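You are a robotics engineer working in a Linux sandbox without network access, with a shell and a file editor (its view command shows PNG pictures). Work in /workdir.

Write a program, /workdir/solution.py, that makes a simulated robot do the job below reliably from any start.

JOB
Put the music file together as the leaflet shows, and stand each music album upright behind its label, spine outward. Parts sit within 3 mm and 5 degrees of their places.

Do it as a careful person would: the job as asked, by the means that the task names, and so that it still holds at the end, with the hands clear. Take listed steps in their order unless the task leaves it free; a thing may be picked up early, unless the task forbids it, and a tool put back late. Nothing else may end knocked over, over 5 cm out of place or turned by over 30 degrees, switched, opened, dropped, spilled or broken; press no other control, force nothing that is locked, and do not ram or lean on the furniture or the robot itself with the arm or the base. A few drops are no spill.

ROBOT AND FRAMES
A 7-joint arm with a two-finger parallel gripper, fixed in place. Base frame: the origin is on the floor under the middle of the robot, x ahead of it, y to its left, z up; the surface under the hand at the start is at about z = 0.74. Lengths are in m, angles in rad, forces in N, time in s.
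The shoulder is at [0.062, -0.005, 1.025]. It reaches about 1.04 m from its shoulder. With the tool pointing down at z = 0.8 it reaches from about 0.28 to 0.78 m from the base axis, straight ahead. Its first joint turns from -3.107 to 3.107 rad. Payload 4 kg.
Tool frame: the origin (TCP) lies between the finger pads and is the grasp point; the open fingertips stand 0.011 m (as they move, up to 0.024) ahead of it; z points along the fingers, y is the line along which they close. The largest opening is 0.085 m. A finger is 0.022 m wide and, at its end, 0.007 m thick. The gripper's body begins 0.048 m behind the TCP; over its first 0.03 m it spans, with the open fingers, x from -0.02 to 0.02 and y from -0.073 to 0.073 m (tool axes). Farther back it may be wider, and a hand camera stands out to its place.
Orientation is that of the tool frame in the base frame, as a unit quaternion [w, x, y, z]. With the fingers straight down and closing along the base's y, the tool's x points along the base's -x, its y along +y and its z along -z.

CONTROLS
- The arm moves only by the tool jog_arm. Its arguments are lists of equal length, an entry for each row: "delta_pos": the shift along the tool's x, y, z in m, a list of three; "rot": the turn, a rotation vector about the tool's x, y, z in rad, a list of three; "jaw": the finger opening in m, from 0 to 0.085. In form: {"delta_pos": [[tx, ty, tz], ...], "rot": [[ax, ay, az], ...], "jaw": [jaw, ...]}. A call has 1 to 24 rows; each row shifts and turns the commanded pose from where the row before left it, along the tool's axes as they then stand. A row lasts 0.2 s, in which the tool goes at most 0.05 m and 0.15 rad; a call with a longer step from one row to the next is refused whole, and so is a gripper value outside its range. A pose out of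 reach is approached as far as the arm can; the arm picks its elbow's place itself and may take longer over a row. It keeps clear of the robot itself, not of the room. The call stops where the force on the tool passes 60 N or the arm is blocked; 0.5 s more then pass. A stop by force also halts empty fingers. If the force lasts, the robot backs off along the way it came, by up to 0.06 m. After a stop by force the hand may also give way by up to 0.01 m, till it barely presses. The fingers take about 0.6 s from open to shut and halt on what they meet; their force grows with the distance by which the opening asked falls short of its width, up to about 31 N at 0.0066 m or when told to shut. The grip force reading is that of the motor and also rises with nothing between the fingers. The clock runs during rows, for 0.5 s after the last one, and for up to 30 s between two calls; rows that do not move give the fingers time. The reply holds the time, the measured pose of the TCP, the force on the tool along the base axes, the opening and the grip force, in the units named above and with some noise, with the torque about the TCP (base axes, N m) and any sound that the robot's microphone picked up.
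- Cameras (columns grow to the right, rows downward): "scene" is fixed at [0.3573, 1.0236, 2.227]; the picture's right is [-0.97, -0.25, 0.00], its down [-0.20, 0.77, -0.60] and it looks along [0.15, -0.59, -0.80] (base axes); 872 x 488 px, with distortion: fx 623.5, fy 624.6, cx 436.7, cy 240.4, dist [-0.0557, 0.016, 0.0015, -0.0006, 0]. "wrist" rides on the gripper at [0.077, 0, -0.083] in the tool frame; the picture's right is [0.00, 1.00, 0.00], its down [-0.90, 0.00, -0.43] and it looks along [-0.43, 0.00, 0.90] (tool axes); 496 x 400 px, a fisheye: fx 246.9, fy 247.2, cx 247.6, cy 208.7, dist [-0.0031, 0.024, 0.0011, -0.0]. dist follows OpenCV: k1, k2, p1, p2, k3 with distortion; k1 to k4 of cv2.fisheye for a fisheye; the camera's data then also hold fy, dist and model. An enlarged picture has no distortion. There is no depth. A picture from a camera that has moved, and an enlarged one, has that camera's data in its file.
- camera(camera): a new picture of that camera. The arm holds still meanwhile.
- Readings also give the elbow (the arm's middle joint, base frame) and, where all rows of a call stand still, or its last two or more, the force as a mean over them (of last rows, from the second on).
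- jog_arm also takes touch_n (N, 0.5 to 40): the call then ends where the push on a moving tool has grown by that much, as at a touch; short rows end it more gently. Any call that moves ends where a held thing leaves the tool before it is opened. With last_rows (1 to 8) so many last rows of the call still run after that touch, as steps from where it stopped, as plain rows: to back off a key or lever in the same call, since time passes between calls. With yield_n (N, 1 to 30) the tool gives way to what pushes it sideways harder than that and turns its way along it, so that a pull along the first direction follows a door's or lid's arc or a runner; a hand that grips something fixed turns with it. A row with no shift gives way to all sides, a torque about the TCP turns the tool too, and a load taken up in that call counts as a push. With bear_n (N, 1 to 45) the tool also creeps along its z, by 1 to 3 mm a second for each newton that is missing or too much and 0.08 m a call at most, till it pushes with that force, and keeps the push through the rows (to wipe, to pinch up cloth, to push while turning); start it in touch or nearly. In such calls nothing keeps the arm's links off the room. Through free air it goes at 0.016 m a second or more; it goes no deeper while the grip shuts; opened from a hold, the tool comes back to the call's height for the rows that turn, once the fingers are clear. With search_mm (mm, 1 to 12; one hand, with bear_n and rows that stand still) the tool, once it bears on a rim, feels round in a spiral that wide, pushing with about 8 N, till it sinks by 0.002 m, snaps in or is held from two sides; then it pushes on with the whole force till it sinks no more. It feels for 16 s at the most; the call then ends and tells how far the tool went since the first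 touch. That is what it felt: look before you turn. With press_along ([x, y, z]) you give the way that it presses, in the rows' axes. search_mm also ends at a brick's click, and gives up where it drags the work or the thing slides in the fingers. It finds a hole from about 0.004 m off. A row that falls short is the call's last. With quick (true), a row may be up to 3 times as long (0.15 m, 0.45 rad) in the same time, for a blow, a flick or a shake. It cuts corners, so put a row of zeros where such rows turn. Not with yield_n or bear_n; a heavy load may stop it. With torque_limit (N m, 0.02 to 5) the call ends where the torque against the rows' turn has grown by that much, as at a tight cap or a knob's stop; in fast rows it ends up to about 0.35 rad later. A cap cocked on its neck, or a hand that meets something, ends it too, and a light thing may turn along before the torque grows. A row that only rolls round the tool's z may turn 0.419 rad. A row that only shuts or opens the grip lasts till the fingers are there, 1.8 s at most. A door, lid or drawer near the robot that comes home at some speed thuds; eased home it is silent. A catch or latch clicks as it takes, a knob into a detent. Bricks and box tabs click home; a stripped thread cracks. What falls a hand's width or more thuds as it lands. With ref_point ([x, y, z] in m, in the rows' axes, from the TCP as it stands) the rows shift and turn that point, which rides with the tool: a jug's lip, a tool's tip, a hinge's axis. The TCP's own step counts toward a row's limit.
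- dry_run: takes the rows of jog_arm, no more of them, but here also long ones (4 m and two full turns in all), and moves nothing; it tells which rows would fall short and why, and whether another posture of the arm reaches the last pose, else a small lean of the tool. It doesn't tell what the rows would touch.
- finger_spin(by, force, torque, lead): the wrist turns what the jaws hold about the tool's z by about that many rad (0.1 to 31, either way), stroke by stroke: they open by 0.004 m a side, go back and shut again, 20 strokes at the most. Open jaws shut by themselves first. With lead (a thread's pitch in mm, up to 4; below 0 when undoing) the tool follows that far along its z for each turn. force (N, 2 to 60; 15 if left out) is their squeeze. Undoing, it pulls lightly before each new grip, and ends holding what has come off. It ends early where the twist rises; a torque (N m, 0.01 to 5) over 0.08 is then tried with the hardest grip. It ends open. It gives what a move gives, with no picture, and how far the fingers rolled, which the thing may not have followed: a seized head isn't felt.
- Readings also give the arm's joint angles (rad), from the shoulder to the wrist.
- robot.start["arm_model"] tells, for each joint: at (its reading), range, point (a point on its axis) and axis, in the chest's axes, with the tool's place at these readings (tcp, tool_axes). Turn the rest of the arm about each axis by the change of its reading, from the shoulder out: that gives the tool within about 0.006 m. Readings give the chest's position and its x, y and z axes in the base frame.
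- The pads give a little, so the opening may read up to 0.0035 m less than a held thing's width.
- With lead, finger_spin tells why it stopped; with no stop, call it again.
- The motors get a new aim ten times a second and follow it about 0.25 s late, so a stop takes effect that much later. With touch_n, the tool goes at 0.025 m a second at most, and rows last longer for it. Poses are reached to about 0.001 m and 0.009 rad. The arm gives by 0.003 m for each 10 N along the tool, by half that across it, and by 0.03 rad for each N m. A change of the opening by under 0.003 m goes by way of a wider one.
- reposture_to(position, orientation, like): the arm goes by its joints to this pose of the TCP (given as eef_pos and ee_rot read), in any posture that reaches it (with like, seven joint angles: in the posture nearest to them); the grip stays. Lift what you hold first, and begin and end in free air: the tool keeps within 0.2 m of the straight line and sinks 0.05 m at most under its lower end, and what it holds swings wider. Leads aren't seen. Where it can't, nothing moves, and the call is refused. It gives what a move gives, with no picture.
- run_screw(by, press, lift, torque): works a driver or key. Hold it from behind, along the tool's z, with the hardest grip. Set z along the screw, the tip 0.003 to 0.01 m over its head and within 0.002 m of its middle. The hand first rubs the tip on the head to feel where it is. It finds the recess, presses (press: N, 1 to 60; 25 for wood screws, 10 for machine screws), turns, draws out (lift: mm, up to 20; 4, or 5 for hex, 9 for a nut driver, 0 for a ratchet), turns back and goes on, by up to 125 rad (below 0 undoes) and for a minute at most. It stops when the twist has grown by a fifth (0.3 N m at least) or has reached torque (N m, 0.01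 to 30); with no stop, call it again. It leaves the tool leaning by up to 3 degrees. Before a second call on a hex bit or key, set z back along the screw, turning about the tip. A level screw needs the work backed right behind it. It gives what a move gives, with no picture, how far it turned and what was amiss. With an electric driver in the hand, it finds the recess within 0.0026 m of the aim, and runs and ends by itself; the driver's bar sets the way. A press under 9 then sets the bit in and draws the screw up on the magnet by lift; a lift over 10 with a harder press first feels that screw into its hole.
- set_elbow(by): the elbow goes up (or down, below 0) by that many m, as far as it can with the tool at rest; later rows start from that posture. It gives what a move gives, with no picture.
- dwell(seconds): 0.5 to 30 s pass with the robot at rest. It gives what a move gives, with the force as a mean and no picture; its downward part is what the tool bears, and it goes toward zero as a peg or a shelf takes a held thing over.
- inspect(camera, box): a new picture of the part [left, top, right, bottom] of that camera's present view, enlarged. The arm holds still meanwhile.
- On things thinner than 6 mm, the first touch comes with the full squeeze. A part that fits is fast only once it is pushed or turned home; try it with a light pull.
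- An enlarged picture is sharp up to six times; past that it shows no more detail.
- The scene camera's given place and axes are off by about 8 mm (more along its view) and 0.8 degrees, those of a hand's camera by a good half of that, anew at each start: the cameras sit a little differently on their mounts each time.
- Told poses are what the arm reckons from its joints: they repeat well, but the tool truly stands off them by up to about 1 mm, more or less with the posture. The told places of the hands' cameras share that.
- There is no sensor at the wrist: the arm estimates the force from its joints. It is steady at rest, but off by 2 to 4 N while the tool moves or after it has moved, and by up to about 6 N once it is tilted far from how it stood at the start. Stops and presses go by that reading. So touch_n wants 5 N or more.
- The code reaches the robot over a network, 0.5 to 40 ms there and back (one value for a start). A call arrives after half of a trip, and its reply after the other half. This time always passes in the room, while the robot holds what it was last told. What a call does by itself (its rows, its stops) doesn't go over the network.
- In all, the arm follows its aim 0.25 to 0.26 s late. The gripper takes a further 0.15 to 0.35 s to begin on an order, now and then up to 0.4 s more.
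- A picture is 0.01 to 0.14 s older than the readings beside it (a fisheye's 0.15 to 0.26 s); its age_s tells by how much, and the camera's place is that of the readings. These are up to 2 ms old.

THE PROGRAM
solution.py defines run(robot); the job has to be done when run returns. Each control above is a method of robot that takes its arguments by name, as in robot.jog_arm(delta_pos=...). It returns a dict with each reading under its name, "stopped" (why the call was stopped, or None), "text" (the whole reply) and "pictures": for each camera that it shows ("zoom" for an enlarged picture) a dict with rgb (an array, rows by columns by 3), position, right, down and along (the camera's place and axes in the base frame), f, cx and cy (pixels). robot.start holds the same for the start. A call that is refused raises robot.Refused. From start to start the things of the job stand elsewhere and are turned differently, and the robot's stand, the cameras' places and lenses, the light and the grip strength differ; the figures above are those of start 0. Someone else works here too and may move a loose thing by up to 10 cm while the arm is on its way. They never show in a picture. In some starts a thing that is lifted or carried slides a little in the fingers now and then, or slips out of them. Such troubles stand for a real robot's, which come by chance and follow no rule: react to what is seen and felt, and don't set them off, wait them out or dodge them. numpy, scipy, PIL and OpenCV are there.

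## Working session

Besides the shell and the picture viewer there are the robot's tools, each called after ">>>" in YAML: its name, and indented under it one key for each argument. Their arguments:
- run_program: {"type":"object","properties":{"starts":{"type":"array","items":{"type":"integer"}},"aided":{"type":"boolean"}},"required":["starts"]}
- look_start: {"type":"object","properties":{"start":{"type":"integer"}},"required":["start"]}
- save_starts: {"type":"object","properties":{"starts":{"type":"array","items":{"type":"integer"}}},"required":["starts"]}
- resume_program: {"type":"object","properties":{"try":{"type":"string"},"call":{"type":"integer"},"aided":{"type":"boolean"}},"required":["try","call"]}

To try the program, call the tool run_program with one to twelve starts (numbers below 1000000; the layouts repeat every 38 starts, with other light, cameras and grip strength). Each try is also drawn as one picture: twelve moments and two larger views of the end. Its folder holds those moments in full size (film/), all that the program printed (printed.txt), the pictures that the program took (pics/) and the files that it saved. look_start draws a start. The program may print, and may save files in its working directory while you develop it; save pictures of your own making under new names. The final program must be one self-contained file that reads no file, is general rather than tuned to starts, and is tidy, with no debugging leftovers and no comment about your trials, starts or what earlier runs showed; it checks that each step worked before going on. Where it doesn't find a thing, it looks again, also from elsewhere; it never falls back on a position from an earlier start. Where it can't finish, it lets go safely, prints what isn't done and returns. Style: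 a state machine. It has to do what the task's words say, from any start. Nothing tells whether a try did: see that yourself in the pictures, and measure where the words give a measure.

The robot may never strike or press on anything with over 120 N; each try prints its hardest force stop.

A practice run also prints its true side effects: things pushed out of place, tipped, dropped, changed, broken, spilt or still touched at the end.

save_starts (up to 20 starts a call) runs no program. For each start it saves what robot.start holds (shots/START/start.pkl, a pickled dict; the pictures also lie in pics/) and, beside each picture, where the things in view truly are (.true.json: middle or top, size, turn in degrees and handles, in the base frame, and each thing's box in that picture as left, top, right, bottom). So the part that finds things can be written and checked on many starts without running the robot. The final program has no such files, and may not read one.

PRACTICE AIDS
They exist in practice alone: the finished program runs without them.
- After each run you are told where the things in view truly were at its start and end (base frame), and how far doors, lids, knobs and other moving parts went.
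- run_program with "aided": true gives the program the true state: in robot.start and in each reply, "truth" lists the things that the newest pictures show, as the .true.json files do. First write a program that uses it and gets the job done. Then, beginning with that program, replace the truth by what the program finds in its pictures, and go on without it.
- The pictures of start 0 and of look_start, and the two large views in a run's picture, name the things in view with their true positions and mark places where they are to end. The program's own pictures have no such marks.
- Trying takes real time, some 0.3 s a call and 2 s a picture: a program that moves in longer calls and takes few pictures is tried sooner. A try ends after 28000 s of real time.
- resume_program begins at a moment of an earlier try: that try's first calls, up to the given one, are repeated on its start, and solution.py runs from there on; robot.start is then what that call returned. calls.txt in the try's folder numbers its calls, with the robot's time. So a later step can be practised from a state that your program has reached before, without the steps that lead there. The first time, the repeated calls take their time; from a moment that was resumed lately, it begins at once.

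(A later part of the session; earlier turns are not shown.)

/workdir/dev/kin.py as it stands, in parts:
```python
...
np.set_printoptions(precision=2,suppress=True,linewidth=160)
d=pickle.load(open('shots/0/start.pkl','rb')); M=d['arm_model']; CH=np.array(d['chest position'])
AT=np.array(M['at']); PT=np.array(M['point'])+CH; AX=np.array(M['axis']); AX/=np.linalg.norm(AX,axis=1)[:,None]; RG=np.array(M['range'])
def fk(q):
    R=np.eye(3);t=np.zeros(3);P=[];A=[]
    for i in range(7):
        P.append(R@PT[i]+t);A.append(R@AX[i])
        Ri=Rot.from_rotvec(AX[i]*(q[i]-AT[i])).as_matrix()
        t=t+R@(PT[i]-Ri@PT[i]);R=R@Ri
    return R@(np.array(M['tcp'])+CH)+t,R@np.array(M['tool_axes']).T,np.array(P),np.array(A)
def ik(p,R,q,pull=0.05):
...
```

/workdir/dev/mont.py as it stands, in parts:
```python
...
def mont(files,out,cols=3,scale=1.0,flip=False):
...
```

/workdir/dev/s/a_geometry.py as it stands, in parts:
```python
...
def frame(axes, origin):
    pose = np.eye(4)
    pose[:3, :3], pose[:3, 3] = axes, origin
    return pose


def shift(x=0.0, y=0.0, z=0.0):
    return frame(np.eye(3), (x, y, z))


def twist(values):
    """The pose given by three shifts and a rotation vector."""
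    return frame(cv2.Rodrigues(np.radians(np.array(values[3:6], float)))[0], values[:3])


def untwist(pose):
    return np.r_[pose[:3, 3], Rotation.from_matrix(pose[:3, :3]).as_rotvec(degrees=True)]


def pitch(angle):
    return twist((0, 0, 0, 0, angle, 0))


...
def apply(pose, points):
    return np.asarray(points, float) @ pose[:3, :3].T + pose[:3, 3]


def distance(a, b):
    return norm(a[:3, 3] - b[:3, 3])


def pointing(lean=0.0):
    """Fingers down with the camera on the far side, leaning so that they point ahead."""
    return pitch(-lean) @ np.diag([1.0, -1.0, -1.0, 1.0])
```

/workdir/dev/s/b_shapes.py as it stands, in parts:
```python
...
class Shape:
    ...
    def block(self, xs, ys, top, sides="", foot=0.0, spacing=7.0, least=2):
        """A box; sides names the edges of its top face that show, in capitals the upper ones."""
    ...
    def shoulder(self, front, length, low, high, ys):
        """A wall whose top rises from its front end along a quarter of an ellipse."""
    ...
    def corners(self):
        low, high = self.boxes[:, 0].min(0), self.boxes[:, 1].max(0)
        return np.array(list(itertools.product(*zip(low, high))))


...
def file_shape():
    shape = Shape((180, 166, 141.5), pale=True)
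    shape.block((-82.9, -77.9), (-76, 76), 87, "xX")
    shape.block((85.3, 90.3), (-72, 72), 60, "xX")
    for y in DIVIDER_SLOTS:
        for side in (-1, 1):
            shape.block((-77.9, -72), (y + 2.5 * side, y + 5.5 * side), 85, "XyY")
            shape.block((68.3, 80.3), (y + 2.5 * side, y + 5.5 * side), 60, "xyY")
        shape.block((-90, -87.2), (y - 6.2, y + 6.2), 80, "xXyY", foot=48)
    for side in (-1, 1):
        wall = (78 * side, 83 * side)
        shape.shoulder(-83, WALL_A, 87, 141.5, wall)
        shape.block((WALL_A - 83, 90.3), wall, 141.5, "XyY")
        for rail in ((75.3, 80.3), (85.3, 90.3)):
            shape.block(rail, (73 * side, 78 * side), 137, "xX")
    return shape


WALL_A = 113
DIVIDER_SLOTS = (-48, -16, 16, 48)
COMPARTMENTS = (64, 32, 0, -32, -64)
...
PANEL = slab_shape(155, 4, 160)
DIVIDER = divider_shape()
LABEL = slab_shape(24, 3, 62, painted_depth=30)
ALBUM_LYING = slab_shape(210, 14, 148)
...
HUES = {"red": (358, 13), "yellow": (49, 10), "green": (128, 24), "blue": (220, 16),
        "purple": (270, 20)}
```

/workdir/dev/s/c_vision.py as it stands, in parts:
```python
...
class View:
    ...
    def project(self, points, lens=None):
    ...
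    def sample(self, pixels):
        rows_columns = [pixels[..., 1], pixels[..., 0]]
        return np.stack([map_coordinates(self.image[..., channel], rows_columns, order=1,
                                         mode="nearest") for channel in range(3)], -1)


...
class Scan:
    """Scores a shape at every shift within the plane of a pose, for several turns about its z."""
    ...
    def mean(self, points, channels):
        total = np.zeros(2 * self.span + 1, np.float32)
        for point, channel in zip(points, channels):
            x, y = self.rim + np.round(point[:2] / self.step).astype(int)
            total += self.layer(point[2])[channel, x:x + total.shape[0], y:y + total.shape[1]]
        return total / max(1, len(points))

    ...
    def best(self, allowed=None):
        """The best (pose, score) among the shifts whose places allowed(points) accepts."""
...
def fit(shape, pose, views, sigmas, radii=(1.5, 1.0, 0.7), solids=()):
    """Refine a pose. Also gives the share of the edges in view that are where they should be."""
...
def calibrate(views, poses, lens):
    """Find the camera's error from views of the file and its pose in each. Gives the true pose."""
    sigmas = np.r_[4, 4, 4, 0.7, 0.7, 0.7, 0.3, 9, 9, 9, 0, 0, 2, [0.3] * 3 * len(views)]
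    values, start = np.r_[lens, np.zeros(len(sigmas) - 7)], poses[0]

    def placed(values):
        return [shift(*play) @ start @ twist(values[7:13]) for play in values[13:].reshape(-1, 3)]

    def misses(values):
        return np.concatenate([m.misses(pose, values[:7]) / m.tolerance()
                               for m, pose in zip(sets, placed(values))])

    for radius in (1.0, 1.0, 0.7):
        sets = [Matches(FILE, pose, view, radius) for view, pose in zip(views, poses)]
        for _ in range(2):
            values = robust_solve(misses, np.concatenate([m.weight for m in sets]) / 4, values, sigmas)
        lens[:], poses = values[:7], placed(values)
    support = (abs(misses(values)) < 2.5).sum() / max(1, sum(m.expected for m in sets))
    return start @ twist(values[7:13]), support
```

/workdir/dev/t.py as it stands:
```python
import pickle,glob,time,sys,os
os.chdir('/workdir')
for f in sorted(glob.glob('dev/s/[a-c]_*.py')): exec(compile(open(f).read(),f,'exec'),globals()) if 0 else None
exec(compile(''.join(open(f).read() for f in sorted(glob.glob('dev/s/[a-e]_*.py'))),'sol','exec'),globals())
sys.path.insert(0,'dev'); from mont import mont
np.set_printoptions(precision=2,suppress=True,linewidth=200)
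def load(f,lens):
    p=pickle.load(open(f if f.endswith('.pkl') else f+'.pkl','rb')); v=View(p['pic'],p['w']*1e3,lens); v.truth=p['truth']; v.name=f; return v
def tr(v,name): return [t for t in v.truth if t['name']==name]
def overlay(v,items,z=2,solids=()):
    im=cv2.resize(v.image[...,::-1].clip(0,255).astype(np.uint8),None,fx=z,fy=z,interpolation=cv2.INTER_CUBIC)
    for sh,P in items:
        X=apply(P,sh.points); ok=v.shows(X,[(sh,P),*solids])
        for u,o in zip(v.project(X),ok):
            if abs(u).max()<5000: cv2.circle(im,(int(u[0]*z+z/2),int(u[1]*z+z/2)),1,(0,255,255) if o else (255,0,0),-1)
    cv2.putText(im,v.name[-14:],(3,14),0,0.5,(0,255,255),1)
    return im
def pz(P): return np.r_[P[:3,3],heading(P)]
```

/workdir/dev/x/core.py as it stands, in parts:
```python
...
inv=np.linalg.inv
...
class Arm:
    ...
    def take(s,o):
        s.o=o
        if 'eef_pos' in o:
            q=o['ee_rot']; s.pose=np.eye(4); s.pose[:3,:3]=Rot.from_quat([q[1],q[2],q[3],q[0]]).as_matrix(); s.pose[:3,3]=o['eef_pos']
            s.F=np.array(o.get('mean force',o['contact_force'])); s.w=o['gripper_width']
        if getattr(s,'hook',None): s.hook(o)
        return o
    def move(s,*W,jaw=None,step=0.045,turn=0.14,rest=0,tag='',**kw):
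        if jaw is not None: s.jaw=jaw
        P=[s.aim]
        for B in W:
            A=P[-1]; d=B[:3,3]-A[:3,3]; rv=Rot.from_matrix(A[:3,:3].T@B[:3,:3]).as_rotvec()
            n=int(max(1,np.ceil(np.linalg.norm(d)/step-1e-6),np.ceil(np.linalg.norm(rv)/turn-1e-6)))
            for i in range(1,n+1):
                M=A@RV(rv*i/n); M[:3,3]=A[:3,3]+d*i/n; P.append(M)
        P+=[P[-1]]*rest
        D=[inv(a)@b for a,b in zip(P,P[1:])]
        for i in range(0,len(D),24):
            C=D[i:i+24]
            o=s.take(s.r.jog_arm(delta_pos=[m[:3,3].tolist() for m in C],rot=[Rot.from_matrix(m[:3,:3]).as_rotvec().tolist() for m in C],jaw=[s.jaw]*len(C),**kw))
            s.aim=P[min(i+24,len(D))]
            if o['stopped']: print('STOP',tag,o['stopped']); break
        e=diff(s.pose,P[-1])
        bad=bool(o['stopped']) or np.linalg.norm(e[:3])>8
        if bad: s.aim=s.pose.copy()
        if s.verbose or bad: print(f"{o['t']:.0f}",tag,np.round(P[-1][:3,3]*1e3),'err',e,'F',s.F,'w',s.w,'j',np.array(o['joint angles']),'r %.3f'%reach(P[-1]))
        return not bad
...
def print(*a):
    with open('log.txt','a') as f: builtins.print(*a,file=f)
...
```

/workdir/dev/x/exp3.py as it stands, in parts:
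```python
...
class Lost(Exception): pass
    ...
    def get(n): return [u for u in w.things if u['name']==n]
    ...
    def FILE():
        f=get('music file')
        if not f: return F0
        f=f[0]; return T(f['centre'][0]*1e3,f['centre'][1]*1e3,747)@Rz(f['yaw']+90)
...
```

View /workdir/pics/m1.png

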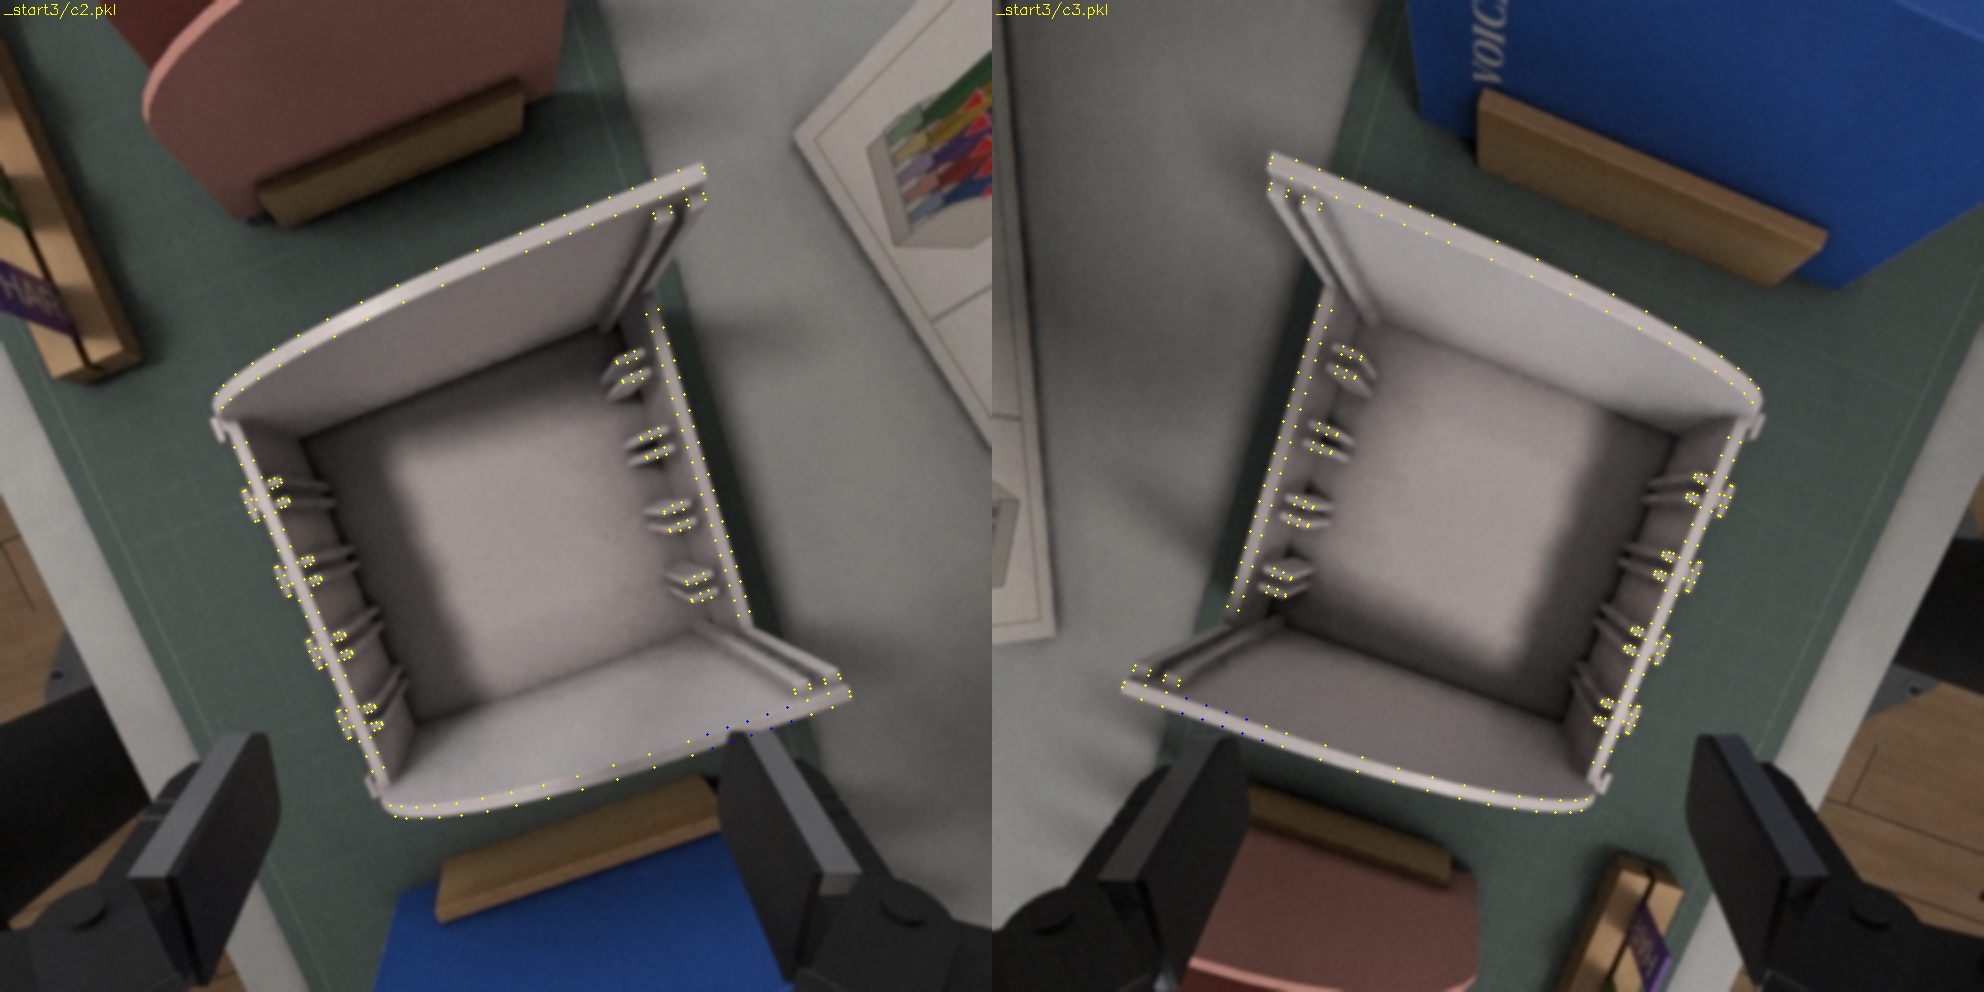

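```bash
cd /workdir; sed -i 's/sigmas = np.r_\[4, 4, 4, 0.7/sigmas = np.r_[4, 4, 8, 0.7/' dev/s/c_vision.py
cat > dev/t1.py <<'E'
exec(open('/workdir/dev/t.py').read())
def lock(v,F):
    P,s=max((Scan(FILE,F@shift(z=z),[v],(14,14),np.arange(-3,3.1,1.5),1.0).best() for z in range(-20,21,4)),key=lambda r:r[1])
    return fit(FILE,P,[v],(5,5,5,1,1,2),(2,1.5,1.0,1.0))
run='015_start3'; F0=shift(577,100,745)
for A in (113,125,135,145,155,165,173):
    WALL_A=A; FILE=file_shape(); lens=np.zeros(7)
    C=[load(f,lens) for f in sorted(glob.glob(f'runs/{run}/c?.pkl'))]
    t=time.time(); R=[lock(v,F0) for v in C]; F,sup=calibrate(C,[r[0] for r in R],lens); print(A,np.array([r[1] for r in R]),lens,pz(F),round(sup,3),round(time.time()-t,1))
E
python3 dev/t1.py
```

```text
113 [0.78 0.69 0.75 0.75 0.74] [  2.84   4.74 -11.9    0.     0.08   0.32   0.03] [574.94  98.51 747.79  -0.18] 0.646 6.2
125 [0.83 0.73 0.74 0.78 0.73] [  2.83   4.29 -11.04  -0.08   0.05   0.48  -0.2 ] [574.86  98.55 747.78  -0.36] 0.684 6.2
135 [0.74 0.69 0.67 0.67 0.65] [  2.72   4.35 -10.67  -0.08   0.08   0.47  -0.28] [574.74  98.49 747.68  -0.35] 0.623 6.2
145 [0.73 0.68 0.64 0.63 0.67] [  2.45   4.43 -10.95  -0.07   0.15   0.36  -0.23] [574.77  98.37 747.73  -0.23] 0.608 6.3
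155 [0.72 0.69 0.63 0.68 0.65] [  2.54   4.5  -11.11  -0.05   0.15   0.2   -0.19] [574.79  98.36 747.76  -0.07] 0.604 6.5
165 [0.73 0.66 0.62 0.67 0.64] [  2.66   4.6  -11.    -0.04   0.09   0.45  -0.22] [574.83  98.48 747.75  -0.32] 0.59 6.9
173 [0.73 0.66 0.65 0.69 0.61] [  2.67   4.52 -11.19  -0.04   0.12   0.27  -0.15] [574.84  98.38 747.72  -0.14] 0.593 7.0
```

```bash
cd /workdir; cat > dev/t2.py <<'E'
exec(open('/workdir/dev/t.py').read())
WALL_A=122; FILE=file_shape()
def lock(v,F):
    P,s=max((Scan(FILE,F@shift(z=z),[v],(14,14),np.arange(-3,3.1,1.5),1.0).best() for z in range(-20,21,4)),key=lambda r:r[1])
    return fit(FILE,P,[v],(5,5,5,1,1,2),(2,1.5,1.0,1.0))
run='015_start3'; F0=shift(577,100,745); lens=np.zeros(7)
C=[load(f,lens) for f in sorted(glob.glob(f'runs/{run}/c?.pkl'))]
R=[lock(v,F0) for v in C]; F,sup=calibrate(C,[r[0] for r in R],lens); print(lens,pz(F),sup)
pickle.dump((lens,F),open(f'runs/{run}/cal.pk','wb'))
PS=[fit(FILE,F,[v],(1,1,1,0.2,0.2,0.5))[0] for v in C]
def prof(views,poses,xs,zs,bands):
    out=[]
    for x in xs:
        sc=np.zeros(len(zs))
        for v,P in zip(views,poses):
            for y0,y1 in bands:
                for y,s in ((y0,1),(y1,-1)):
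                    for dx in (-0.5,0,0.5):
                        a=np.c_[0*zs+x+dx,0*zs+y+0.5*s,zs]; b=np.c_[0*zs+x+dx,0*zs+y-0.5*s,zs]
                        sc+=np.clip((v.sample(v.project(apply(P,a)))-v.sample(v.project(apply(P,b)))).mean(1),-30,30)
        out.append(zs[sc.argmax()])
    return np.array(out)
xs=np.array([-81,-78,-74,-70,-60,-50,-40,-30,-20,-10,0,10,20,30,40,50,60,80.])
z=prof(C,PS,xs,np.arange(85,146,0.25),((78,83),(-83,-78))); print(np.c_[xs,z].T)
from scipy.optimize import least_squares
f=lambda p,xs:p[2]+(p[3]-p[2])*np.sqrt(1-np.clip(1-(xs-p[0])/p[1],0,1)**2)
s=least_squares(lambda p:f(p,xs)-z,[-83,120,87,141.5],loss='soft_l1'); print(s.x,s.fun)
V=[load(f'runs/{run}/{n}',lens) for n in ('d35','b05','a','l05','l45','l25')]; PS=[fit(FILE,F,[v],(1,1,1,0.2,0.2,0.5))[0]@shift(1.5,0,12) for v in V]
xs=np.array([-76,-74,-70,-65,-60,-50,-40,-30,-20,-10,0,10,20,30,40,50,60,70.])
z=prof(V,PS,xs,np.arange(70,130,0.25),[(y-2,y+2) for y in (-48,-16,16,48)]); print(np.c_[xs,z,f([-78.5,103,75,125],xs)].T)
E
python3 dev/t2.py
```

```text
[  2.85   4.44 -11.22  -0.05   0.06   0.43  -0.16] [574.89  98.56 747.79  -0.3 ] 0.689631650750341
[[-81.   -78.   -74.   -70.   -60.   -50.   -40.   -30.   -20.   -10.     0.    10.    20.    30.    40.    50.    60.    80.  ]
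 [ 96.75 101.25 107.   110.75 118.5  122.75 128.25 131.75 134.5  136.5  138.25 139.25 140.25 140.5  140.75 140.75 140.75 140.75]]
[-84.04 118.43  83.82 140.69] [-0.14  0.49 -0.27 -0.08 -0.34  0.97 -0.18 -0.2  -0.16  0.04 -0.01  0.22  0.02  0.15 -0.06 -0.06 -0.06 -0.06]
[[-76.   -74.   -70.   -65.   -60.   -50.   -40.   -30.   -20.   -10.     0.    10.    20.    30.    40.    50.    60.    70.  ]
 [ 82.25  85.5   91.5   96.75 101.   107.   111.5  115.   117.75 119.   118.75 118.75 118.75 118.5  118.5  118.5  118.25 118.25]
 [ 85.95  89.62  94.89  99.75 103.59 109.53 113.98 117.43 120.09 122.11 123.56 124.5  124.95 125.   125.   125.   125.   125.  ]]
```

```bash
cd /workdir; python3 - <<'E'
s=open('dev/s/b_shapes.py').read()
s=s.replace("shape.shoulder(-83, WALL_A, 87, 141.5, wall)","shape.shoulder(-84, 118.5, 84, 141, wall)").replace("shape.block((WALL_A - 83, 90.3), wall, 141.5, \"XyY\")","shape.block((34.5, 90.3), wall, 141, \"XyY\")").replace("WALL_A = 113\n","").replace("(180, 166, 141.5)","(180, 166, 141)")
open('dev/s/b_shapes.py','w').write(s)
E
cat > dev/t3.py <<'E'
exec(open('/workdir/dev/t.py').read())
def lock(v,F):
    P,s=max((Scan(FILE,F@shift(z=z),[v],(14,14),np.arange(-3,3.1,1.5),1.0).best() for z in range(-20,21,4)),key=lambda r:r[1])
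    return fit(FILE,P,[v],(5,5,5,1,1,2),(2,1.5,1.0,1.0))
for run in ('015_start3','015_start14'):
    lens=np.zeros(7); S=[load(f'runs/{run}/s{k}',lens) for k in range(3)]
    F0,s=Scan(FILE,shift(600,0,745),S,(200,300),np.arange(-30,31,3),2.5).best()
    C=[load(f,lens) for f in sorted(glob.glob(f'runs/{run}/c?.pkl'))]
    R=[lock(v,F0) for v in C]; F,sup=calibrate(C,[r[0] for r in R],lens); print(run,len(C),pz(F0),s,lens,pz(F),sup)
    pickle.dump((lens,F),open(f'runs/{run}/cal.pk','wb'))
    P,sup=fit(FILE,F,S,(3,3,3,0,0,1)); print('survey',pz(P),sup)
    B=shift(*F[:3,3])@shift(z=6); items=[]
    def show(name,sc,n=1):
        got=[]
        for k in range(n+1):
            P,s=sc.best(lambda p:np.all([abs(apply(inv(g),p)[...,1])>15 for g in got]+[p[...,0]>0],0)); got.append(P); print('  ',name,pz(P)-np.r_[F[:3,3],0],round(s,2))
        return got[:n]
    t=time.time()
    items+=[(PANEL,P) for P in show('panel',Scan(PANEL,B,S,(200,480),np.arange(-20,21,2),2.0))]; print(time.time()-t)
    items+=[(DIVIDER,P) for P in show('div',Scan(DIVIDER,B,S,(200,480),np.arange(-20,21,2),2.0),4)]; print(time.time()-t)
    for c in HUES: items+=[(ALBUM_LYING,P) for P in show(c,Scan(ALBUM_LYING,B,S,(200,480),np.arange(-20,21,2),2.0,c))]
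    print(time.time()-t)
    for c in HUES: items+=[(LABEL,P) for P in show(c,Scan(LABEL,B@yaw(90),S,(480,250),np.arange(-20,21,10),2.0,c))]
    print(time.time()-t)
    mont([overlay(v,items) for v in S[1:]],f'pics/m{1+(run[-1]=="4")}.png',2)
E
python3 dev/t3.py
```

```text
015_start3 5 [577.5 100.  745.    0. ] 0.38329142332077026 [  2.59   4.07 -10.28  -0.12   0.12   0.37  -0.44] [574.85  98.47 747.71  -0.24] 0.7139931740614335
survey [576.27  99.31 749.33  -0.34] 0.5737142857142857
   panel [ 12. 336.   6.   0.] 0.61
   panel [ -40. -214.    6.    0.] 0.45
0.1072242259979248
   div [ 0. 90.  6.  2.] 0.57
   div [ 12. 254.   6.   0.] 0.54
   div [ 12. 220.   6.  -4.] 0.52
   div [ 12. 294.   6.   0.] 0.51
   div [ 14. 178.   6.   0.] 0.5
0.620201826095581
   red [ -20. -310.    6.    0.] 0.78
   red [ -20. -294.    6.   -8.] 0.56
   yellow [ -20. -356.    6.    0.] 0.79
   yellow [ -22. -340.    6.    8.] 0.6
   green [ -20. -264.    6.    0.] 0.59
   green [ -18. -248.    6.   -8.] 0.51
   blue [ -24. -172.    6.    0.] 0.7
   blue [ -22. -156.    6.    8.] 0.49
   purple [ -24. -218.    6.    0.] 0.69
   purple [ -14. -202.    6.  -10.] 0.54
1.1786458492279053
   red [-60. 386.   6.  80.] 0.51
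   red [ 94. 386.   6.  90.] 0.47
   yellow [-150.  212.    6.   90.] 0.4
   yellow [90. -6.  6. 90.] 0.31
   green [90. -6.  6. 90.] 0.31
   green [-64. 374.   6. 100.] 0.3
   blue [-116. -168.    6.  110.] 0.37
   blue [  68. -170.    6.   80.] 0.35
   purple [90. -6.  6. 90.] 0.31
   purple [-64. 374.   6. 100.] 0.3
2.179072141647339
015_start14 3 [ 672.5 -102.5  745.     0. ] 0.4059705436229706 [-3.55 -2.32 -2.18 -0.19  0.1   0.2  -0.25] [ 674.42 -100.24  748.4    -0.06] 0.7731958762886598
survey [675.03 -99.52 749.7   -0.06] 0.7031963470319634
   panel [ 12. 336.   6.   2.] 0.61
   panel [ -48. -220.    6.   -2.] 0.51
0.08547353744506836
   div [ 14. 178.   6.   0.] 0.57
   div [ -18. -236.    6.    4.] 0.56
   div [ 14. 218.   6.   0.] 0.56
   div [ 14. 258.   6.   0.] 0.54
   div [ 14. 296.   6.   2.] 0.54
0.5974254608154297
   red [ -18. -310.    6.    0.] 0.78
   red [ -20. -294.    6.   -8.] 0.74
   yellow [ -20. -356.    6.    0.] 0.77
   yellow [ -20. -340.    6.   -8.] 0.72
   green [ -20. -248.    6.   -8.] 0.72
   green [ -18. -264.    6.    0.] 0.65
   blue [ -18. -172.    6.    0.] 0.72
   blue [ -30. -156.    6.    0.] 0.6
   purple [ -16. -218.    6.    0.] 0.73
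   purple [ -20. -202.    6.   -8.] 0.72
1.1364154815673828
   red [-114. -352.    6.  100.] 0.4
   red [ 142. -414.    6.  100.] 0.38
   yellow [ 142. -416.    6.  100.] 0.41
   yellow [-114. -408.    6.  100.] 0.4
   green [-224.  106.    6.   90.] 0.32
   green [ 142. -358.    6.  100.] 0.31
   blue [-118. -172.    6.   80.] 0.47
   blue [-114. -238.    6.  100.] 0.41
   purple [-224.  106.    6.   90.] 0.32
   purple [-190.  280.    6.   90.] 0.31
2.0539488792419434
```

```bash
cd /workdir; cat > dev/t4.py <<'E'
exec(open('/workdir/dev/t.py').read())
def hsv(x): return cv2.cvtColor(np.float32(x).reshape(-1,1,3),cv2.COLOR_RGB2HSV).reshape(-1,3)
ims=[]
for run in ('015_start3','015_start14'):
    lens,F=pickle.load(open(f'runs/{run}/cal.pk','rb')); S=[load(f'runs/{run}/s{k}',lens) for k in range(3)]
    print(run,'white',np.median(S[0].sample(S[0].project(apply(F,[(x,y,12) for x in (0,20) for y in (-20,0,20)]))),0))
    for c,y in zip(('blue','purple','green','red','yellow'),(-173,-219,-265,-311,-357)):
        print(c,[np.median(hsv(v.sample(v.project(apply(F,[(x,y,154) for x in range(-110,80,5)])))),0) for v in S])
    for c,y in zip(('purple','green','blue','red','yellow'),(164,212,260,308,356)):
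        print('L',c,[np.median(hsv(v.sample(v.project(apply(F,[(-154,y+d,z) for d in (-8,0,8) for z in (40,50,60)])))),0) for v in S])
    for y,z in ((179,131),(219,131),(299,131),(337,166)):
        print('P',y,[np.median(hsv(v.sample(v.project(apply(F,[(x,y,z) for x in range(30,80,5)])))),0) for v in S],[np.median(hsv(v.sample(v.project(apply(F,[(x,y,z-15) for x in range(30,80,5)])))),0) for v in S])
    ims+=[cv2.resize(S[2].image[60:280,30:330,::-1].astype(np.uint8),None,fx=3,fy=3,interpolation=cv2.INTER_CUBIC)]
mont(ims,'pics/m1.png',2)
E
python3 dev/t4.py | sed 's/array(//g;s/, dtype=float32)//g'
```

```text
015_start3 white [163.12 153.18 150.36]
blue [[220.83,   0.66, 132.51], [221.64,   0.58, 134.44], [220.51,   0.68,  98.02]]
purple [[270.41,   0.53, 115.53], [270.27,   0.48, 118.24], [270.43,   0.53,  81.99]]
green [[125.87,   0.49,  96.09], [124.15,   0.43, 100.54], [123.45,   0.47,  69.11]]
red [[  2.33,   0.75, 128.35], [  1.83,   0.7 , 141.83], [  3.7 ,   0.74, 106.5 ]]
yellow [[ 45.25,   0.78, 138.05], [ 45.65,   0.78, 164.05], [ 45.06,   0.74, 126.14]]
L purple [[ 23.07,   0.29, 103.93], [ 20.69,   0.33, 105.68], [334.14,   0.27,  80.27]]
L green [[ 39.82,   0.43, 104.8 ], [ 36.54,   0.38, 101.03], [60.66,  0.35, 78.92]]
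L blue [[25.63,  0.35, 98.5 ], [ 26.23,   0.3 , 101.48], [294.17,   0.16,  81.32]]
L red [[ 24.62,   0.51, 115.38], [ 21.24,   0.41, 117.46], [ 16.63,   0.56, 104.62]]
L yellow [[ 36.57,   0.31, 140.05], [ 27.38,   0.19, 128.87], [ 39.61,   0.56, 127.28]]
P 179 [[  9.34,   0.34, 141.78], [  8.32,   0.3 , 121.82], [ 11.19,   0.33, 126.79]] [[10.24,  0.39, 92.45], [ 9.76,  0.39, 90.21], [ 10.7 ,   0.35, 134.27]]
P 219 [[  9.06,   0.35, 133.98], [  7.17,   0.3 , 111.82], [ 11.8 ,   0.33, 128.66]] [[ 9.28,  0.5 , 74.52], [ 9.92,  0.5 , 54.42], [ 11.13,   0.43, 103.93]]
P 299 [[  8.02,   0.34, 125.63], [  6.08,   0.27, 118.5 ], [ 11.5 ,   0.33, 120.36]] [[ 8.77,  0.48, 67.09], [  5.95,   0.28, 119.1 ], [ 9.61,  0.5 , 65.36]]
P 337 [[  8.44,   0.23, 173.42], [  6.01,   0.27, 118.99], [  9.47,   0.27, 111.96]] [[ 8.96,  0.69, 95.21], [  6.  ,   0.27, 118.47], [ 9.26,  0.7 , 79.55]]
015_start14 white [141.66 139.84 135.29]
blue [[218.89,   0.7 , 151.48], [218.94,   0.68, 157.43], [219.04,   0.67, 172.84]]
purple [[264.73,   0.52, 145.1 ], [264.82,   0.53, 139.3 ], [226.14,   0.57, 129.63]]
green [[128.37,   0.49, 127.31], [129.56,   0.51, 108.06], [223.95,   0.61, 138.8 ]]
red [[  3.62,   0.71, 170.2 ], [  2.08,   0.71, 134.41], [220.79,   0.62, 151.87]]
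yellow [[ 49.41,   0.71, 204.88], [ 49.12,   0.77, 157.45], [220.14,   0.62, 164.  ]]
L purple [[336.6,   0.2, 144.1], [ 26.72,   0.27, 141.92], [319.5 ,   0.22, 119.92]]
L green [[ 69.77,   0.31, 139.76], [ 43.65,   0.37, 143.51], [ 70.8 ,   0.34, 127.19]]
L blue [[270.47,   0.08, 137.3 ], [ 32.64,   0.3 , 142.92], [255.92,   0.1 , 127.51]]
L red [[ 23.41,   0.47, 169.95], [ 29.65,   0.44, 158.32], [ 14.46,   0.52, 177.27]]
L yellow [[ 41.93,   0.47, 191.72], [ 48.74,   0.14, 175.75], [ 44.98,   0.5 , 222.12]]
P 179 [[ 14.55,   0.22, 188.12], [ 11.92,   0.3 , 171.95], [ 11.41,   0.3 , 167.77]] [[ 13.52,   0.3 , 168.99], [ 11.89,   0.35, 121.61], [  9.32,   0.32, 130.3 ]]
P 219 [[ 13.93,   0.21, 183.99], [ 10.81,   0.29, 166.36], [ 11.35,   0.3 , 155.49]] [[ 11.91,   0.36, 124.16], [10.27,  0.46, 96.3 ], [ 11.24,   0.3 , 124.57]]
P 299 [[ 14.33,   0.24, 174.55], [ 10.75,   0.3 , 158.  ], [ 16.11,   0.2 , 116.3 ]] [[ 10.37,   0.41, 100.39], [ 9.88,  0.44, 91.32], [17.96,  0.2 , 98.57]]
P 337 [[ 17.12,   0.23, 159.41], [ 15.29,   0.19, 183.32], [ 25.95,   0.24, 112.6 ]] [[ 13.31,   0.52, 103.99], [ 10.68,   0.62, 111.94], [ 24.57,   0.26, 108.87]]
```

View /workdir/pics/m1.png

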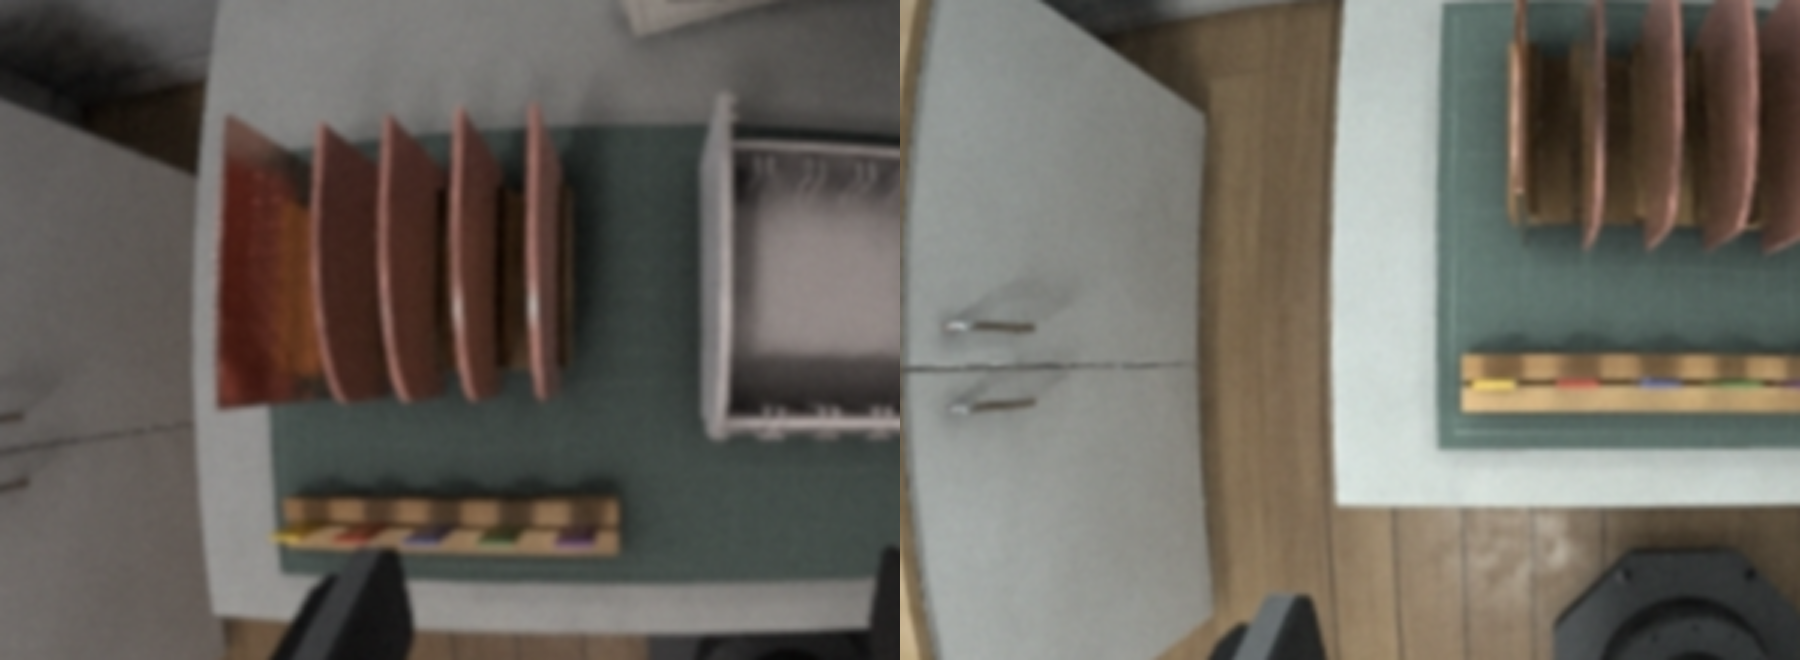

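```bash
cd /workdir; cat > dev/s/d_arm.py <<'E'
# ---------------------------------------------------------------- moving

class Trouble(Exception):
    """A step did not work out."""


class Blocked(Trouble):
    """The hand or the held part met something."""


class Dropped(Trouble):
    """The held part has left the fingers."""


class Unseen(Trouble):
    """A thing does not show where it was looked for."""


class Arm:
    """Moves the tool through poses and keeps the latest readings."""

    FARTHEST, NEAREST = 722.0, 275.0
    WRIST_DOWN = (0.3, 0.0, 1.5, 0.0, 1.2, 0.0)
    WRIST_UP = (1.0, -0.4, 2.2, 0.9, -1.0, 0.5)

    def __init__(self, robot):
        self.robot = robot
        model = robot.start["arm_model"]
        chest = frame(np.transpose(robot.start["chest axes"]),
                      np.multiply(robot.start["chest position"], 1000))
        self.zero, self.limits = np.array(model["at"]), np.array(model["range"])
        self.pivots = apply(chest, np.multiply(model["point"], 1000))
        self.axes = np.array(model["axis"]) @ chest[:3, :3].T
        self.axes /= norm(self.axes, axis=1, keepdims=True)
        self.home = chest @ frame(Rotation.from_matrix(np.transpose(model["tool_axes"])).as_matrix(),
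                                  np.multiply(model["tcp"], 1000))
        self.shoulder, self.wrist = self.pivots[1], apply(inv(self.home), self.pivots[5])
        self.jaw, self.holding = 85.0, False
        self.read(robot.start)
        self.aim = self.pose

    def read(self, reply):
        w, x, y, z = reply["ee_rot"]
        self.pose = frame(Rotation.from_quat([x, y, z, w]).as_matrix(),
                          np.multiply(reply["eef_pos"], 1000))
        self.force = np.array(reply.get("mean force", reply["contact_force"]))
        self.opening = reply["gripper_width"] * 1000
        self.joints = np.array(reply["joint angles"])
        return reply

    def stretch(self, pose):
        return norm(apply(pose, self.wrist) - self.shoulder)

    def reachable(self, pose):
        """The pose, drawn in where it is too far for the arm and raised where it is too near."""
        while self.stretch(pose) > self.FARTHEST:
            outward = (apply(pose, self.wrist) - self.shoulder)[:2]
            pose = shift(*-outward / norm(outward)) @ pose
        while self.stretch(pose) < self.NEAREST:
            pose = shift(z=2) @ pose
        return pose

    def forward(self, joints):
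        """The tool's pose at these joint angles, and its Jacobian."""
        motion, pivots, axes = np.eye(4), [], []
        for pivot, axis, angle in zip(self.pivots, self.axes, joints - self.zero):
            pivots.append(apply(motion, pivot))
            axes.append(motion[:3, :3] @ axis)
            motion = motion @ twist(np.r_[pivot, np.degrees(axis * angle)]) @ shift(*-pivot)
        pose = motion @ self.home
        return pose, np.r_[np.cross(axes, pose[:3, 3] - pivots).T / 300, np.transpose(axes)]

    def posture(self, goal, style):
        """Joint angles for a pose, with the elbow and the wrist as the style has them."""
        x, y, _ = apply(goal, self.wrist) - self.shoulder
        joints = np.r_[np.arctan2(y, x), style]
        for count in range(60):
            pose, jacobian = self.forward(joints)
            error = np.r_[(goal[:3, 3] - pose[:3, 3]) / 300, np.radians(untwist(goal @ inv(pose))[3:])]
            solver = jacobian.T @ inv(jacobian @ jacobian.T + 1e-3 * np.eye(6))
            elbow = np.eye(7)[2] * (style[1] - joints[2]) * (count < 45)
            change = solver @ error + (np.eye(7) - solver @ jacobian) @ elbow
            joints = np.clip(joints + change / max(1, abs(change).max() / 0.3), *self.limits.T)
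        return joints

    def swing(self, goal, style=WRIST_DOWN):
        """Go through free air by the joints, ending in a well-defined posture."""
        x, y, z, w = Rotation.from_matrix(goal[:3, :3]).as_quat()
        try:
            reply = self.robot.reposture_to(position=(goal[:3, 3] / 1000).tolist(),
                                            orientation=[w, x, y, z],
                                            like=self.posture(goal, style).tolist())
        except self.robot.Refused:
            self.move(goal)
        else:
            self.settle(self.read(reply), goal)

    def move(self, *goals, step=45.0, turn=8.0, rest=0, touch=None):
        """Go along straight lines, by at most step and turn in each row, then rest some rows."""
        poses = [self.aim]
        for goal in goals:
            start = poses[-1]
            line, arc = goal[:3, 3] - start[:3, 3], untwist(inv(start) @ goal) * (0, 0, 0, 1, 1, 1)
            count = int(max(1, np.ceil(norm(line) / step - 1e-6), np.ceil(norm(arc) / turn - 1e-6)))
            poses += [shift(*line * k / count) @ start @ twist(arc * k / count)
                      for k in range(1, count + 1)]
        poses += poses[-1:] * rest
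        for first in range(0, len(poses) - 1, 24):
            batch = poses[first:first + 25]
            rows = np.array([untwist(inv(a) @ b) for a, b in zip(batch, batch[1:])])
            reply = self.robot.jog_arm(delta_pos=(rows[:, :3] / 1000).tolist(),
                                       rot=np.radians(rows[:, 3:]).tolist(),
                                       jaw=[self.jaw / 1000] * len(rows),
                                       **({"touch_n": touch} if touch else {}))
            self.settle(self.read(reply), batch[-1])

    def settle(self, reply, goal):
        arrived = not reply["stopped"] and distance(self.pose, goal) < 8
        self.aim = goal if arrived else self.pose
        if self.holding and (self.opening < 1.2 or "left the tool" in (reply["stopped"] or "")):
            self.holding = False
            raise Dropped("the part left the fingers")
        if not arrived:
            raise Blocked(reply["stopped"] or "the arm fell short")

    def grip(self, opening):
        self.jaw, self.holding = opening, False
        self.move(self.aim)

    def rise(self, height, **options):
        """Go straight up, as far as the arm's reach lets it."""
        start = self.aim
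        self.move(*(self.reachable(shift(z=height * share) @ start) for share in (0.5, 1)), **options)


E
cat > dev/t5.py <<'E'
exec(open('/workdir/dev/t.py').read())
class R: start=pickle.load(open('shots/0/start.pkl','rb'))
a=Arm(R); print(a.wrist,a.shoulder)
for fx,fy in ((524,50),(524,-50),(574,100),(624,0),(674,-100),(674,50)):
    F=shift(fx,fy,747); P=F@shift(-19,-357,6); t0=0
    while a.stretch(P@shift(z=134+55)@pointing(t0))>720: t0+=1
    G=shift(z=134)@pointing(t0); GA=inv(shift(0,0,74)@pitch(90)@shift(0,0,-105))@G; S=P@shift(-30)
    A=a.reachable(shift(-30,0,170)@P@G); B=shift(z=170)@S@GA
    for style in ((1.0,-0.4,2.2,0.9,-1.0,0.5),(1.0,0,2.2,0.9,-1.0,0.5)):
        qa=a.posture(A,a.WRIST_DOWN); qb=a.posture(B,style); qc=a.posture(S@GA,style)
        print(fx,fy,t0,round(a.stretch(B)),round(a.stretch(S@GA)),qa,qb,qc,round(distance(a.forward(qb)[0],B),1))
        X=np.array([apply(a.forward(qa+(qb-qa)*s)[0]@inv(G),ALBUM_LYING.corners())-F[:3,3] for s in np.linspace(0,1,21)])
        print('      album box',X.min((0,1)),X.max((0,1)),'side tilt',max(abs(np.degrees(np.arcsin(a.forward(qa+(qb-qa)*s)[0][2,1]))) for s in np.linspace(0,1,21)).round())
E
python3 dev/t5.py
```

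```text
[   0.03   -0.09 -309.5 ] [  62.1   -5.  1024.9]
524 50 0 305 348 [-0.64  0.5   0.    1.15  0.    1.48  0.64] [-1.72  0.78 -0.4   2.31  1.45 -1.28 -0.06] [-1.76  1.32 -0.4   2.17  1.52 -1.18  0.32] 0.0
      album box [-222.89 -704.63   -7.9 ] [  77.77 -350.    386.  ] side tilt 31.0
524 50 0 305 348 [-0.64  0.5   0.    1.15  0.    1.48  0.64] [-1.43  0.72 -0.    2.32  1.43 -1.56 -0.1 ] [-1.43  1.24 -0.    2.18  1.43 -1.61  0.28] 0.0
      album box [-207.53 -740.48   26.08] [  85.34 -350.    386.  ] side tilt 37.0
524 -50 0 404 437 [-0.78  0.69 -0.    0.83  0.    1.62  0.78] [-1.74  0.84 -0.4   1.98  1.57 -1.26 -0.35] [-1.75  1.28 -0.4   1.87  1.64 -1.19 -0.04] 0.0
      album box [-248.74 -763.5    48.27] [  67.76 -350.    386.  ] side tilt 37.0
524 -50 0 404 437 [-0.78  0.69 -0.    0.83  0.    1.62  0.78] [-1.46  0.79 -0.    1.99  1.47 -1.53 -0.36] [-1.46  1.21 -0.    1.88  1.46 -1.57 -0.05] 0.0
      album box [-228.94 -782.63   83.15] [  79.13 -350.    386.  ] side tilt 42.0
574 100 0 269 316 [-0.51  0.54  0.    1.09  0.    1.51  0.51] [-1.51  0.77 -0.4   2.42  1.21 -1.32  0.1 ] [-1.56  1.36 -0.4   2.27  1.3  -1.27  0.54] 0.0
      album box [-185.08 -665.65  -30.52] [  94.38 -350.    386.  ] side tilt 26.0
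574 100 0 269 316 [-0.51  0.54  0.    1.09  0.    1.51  0.51] [-1.22  0.72 -0.    2.43  1.22 -1.57  0.01] [-1.22  1.28 -0.    2.28  1.25 -1.71  0.4 ] 0.0
      album box [-169.58 -703.92    4.38] [ 104.51 -350.    386.  ] side tilt 32.0
624 0 0 380 415 [-0.61  0.86  0.    0.49  0.    1.79  0.61] [-1.47  0.82 -0.4   2.06  1.27 -1.2  -0.19] [-1.48  1.28 -0.4   1.94  1.33 -1.21  0.15] 0.0
      album box [-201.38 -739.11   22.27] [  85.7 -350.   386. ] side tilt 30.0
624 0 0 380 415 [-0.61  0.86  0.    0.49  0.    1.79  0.61] [-1.19  0.77 -0.    2.07  1.2  -1.46 -0.28] [-1.19  1.21 -0.    1.96  1.19 -1.58  0.02] 0.0
      album box [-174.52 -758.85   66.1 ] [ 102.31 -350.    386.  ] side tilt 36.0
674 -100 15 502 554 [-0.76  0.96 -0.    0.32 -0.18  1.67  0.72] [-1.39  1.11 -0.4   1.63  1.28 -1.36 -0.29] [-1.39  1.5  -0.4   1.42  1.4  -1.4  -0.14] 0.0
      album box [-211.88 -769.35   41.98] [  87.87 -336.33  386.  ] side tilt 29.0
674 -100 15 502 554 [-0.76  0.96 -0.    0.32 -0.18  1.67  0.72] [-1.15  1.06 -0.    1.64  1.08 -1.63 -0.4 ] [-1.15  1.44 -0.    1.43  1.1  -1.71 -0.25] 0.0
      album box [-179.23 -772.86   93.62] [ 101.48 -336.33  386.  ] side tilt 32.0
674 50 0 359 395 [-0.5   0.94 -0.    0.33  0.    1.87  0.5 ] [-1.29  0.8  -0.4   2.13  1.06 -1.2  -0.07] [-1.31  1.29 -0.4   2.01  1.13 -1.27  0.28] 0.0
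      album box [-160.54 -705.04    4.8 ] [ 109.68 -348.58  386.  ] side tilt 25.0
674 50 0 359 395 [-0.5   0.94 -0.    0.33  0.    1.87  0.5 ] [-1.01  0.75 -0.    2.14  1.02 -1.44 -0.21] [-1.01  1.22 -0.    2.02  1.01 -1.62  0.08] 0.0
      album box [-156.64 -727.58   49.99] [ 130.16 -348.58  386.  ] side tilt 31.0
```

```bash
cd /workdir; cat > dev/t5.py <<'E'
exec(open('/workdir/dev/t.py').read())
class R: start=pickle.load(open('shots/0/start.pkl','rb'))
a=Arm(R)
for fx,fy in ((524,50),(524,-50),(574,100),(624,0),(674,-100),(674,50)):
    F=shift(fx,fy,747); P=F@shift(-19,-357,6); t0=0
    while a.stretch(P@shift(z=134+55)@pointing(t0))>720: t0+=1
    G=shift(z=134)@pointing(t0); GA=inv(shift(0,0,74)@pitch(90)@shift(0,0,-105))@G; S=P@shift(-30)
    x,y,_=S[:3,3]-a.shoulder; H=shift(*a.shoulder[:2],747+345)@yaw(np.degrees(np.arctan2(y,x)))@shift(590)
    Q=[a.posture(H@pointing(t0+l),(0.3,0,1.5,0,1.2-l/45,0)) for l in (0,45,90)]
    print(fx,fy,t0,H[:3,3],[round(a.stretch(H@pointing(t0+l))) for l in (0,45,90)],*Q)
    X=np.array([apply(a.forward(qa+(qb-qa)*s)[0]@inv(G),ALBUM_LYING.corners())-F[:3,3] for qa,qb in zip(Q,Q[1:]) for s in np.linspace(0,1,21)])
    print('      album box',X.min((0,1)),X.max((0,1)))
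E
python3 dev/t5.py
```

```text
524 50 0 [ 538.31 -353.31 1092.  ] [700, 469, 288] [-0.64  0.75  0.    0.59  0.    1.79  0.01] [-0.64  0.21 -0.    1.77 -0.02  0.37  0.03] [-0.65  0.5   0.    2.37  0.02 -1.3  -0.  ]
      album box [ -74.57 -536.97  162.06] [ 183.67 -335.67  450.  ]
524 -50 0 [ 484.84 -416.58 1092.  ] [700, 469, 288] [-0.78  0.76 -0.    0.59  0.    1.8   0.01] [-0.78  0.21 -0.    1.77 -0.02  0.37  0.02] [-0.78  0.5   0.    2.37  0.01 -1.3  -0.  ]
      album box [-119.28 -520.8   162.09] [ 112.02 -288.31  450.  ]
574 100 0 [ 580.29 -287.1  1092.  ] [700, 469, 288] [-0.51  0.75 -0.    0.6   0.    1.79  0.01] [-0.51  0.21 -0.    1.77 -0.02  0.37  0.03] [-0.52  0.5   0.    2.37  0.02 -1.3  -0.  ]
      album box [ -89.28 -498.96  162.03] [ 190.01 -330.75  450.  ]
624 0 0 [ 548.56 -338.85 1092.  ] [700, 469, 288] [-0.61  0.75  0.    0.59  0.    1.79  0.01] [-0.61  0.21 -0.    1.77 -0.02  0.37  0.03] [-0.62  0.5   0.    2.37  0.02 -1.3  -0.  ]
      album box [-165.98 -467.78  162.06] [  97.41 -273.67  450.  ]
674 -100 15 [ 522.14 -374.41 1092.  ] [628, 391, 291] [-0.68  0.5   0.    1.09 -0.    1.3   0.01] [-0.69  0.19 -0.    2.04  0.08 -0.13 -0.07] [-0.69  0.77  0.    2.36  0.01 -1.83 -0.  ]
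      album box [-238.11 -406.02  159.49] [  24.15 -203.21  450.  ]
674 50 0 [ 582.   -283.93 1092.  ] [700, 469, 288] [-0.5   0.75 -0.    0.6   0.    1.79  0.01] [-0.51  0.21 -0.    1.77 -0.02  0.37  0.03] [-0.51  0.5  -0.    2.37  0.02 -1.3  -0.  ]
      album box [-187.83 -444.75  162.03] [  92.31 -278.12  450.  ]
```

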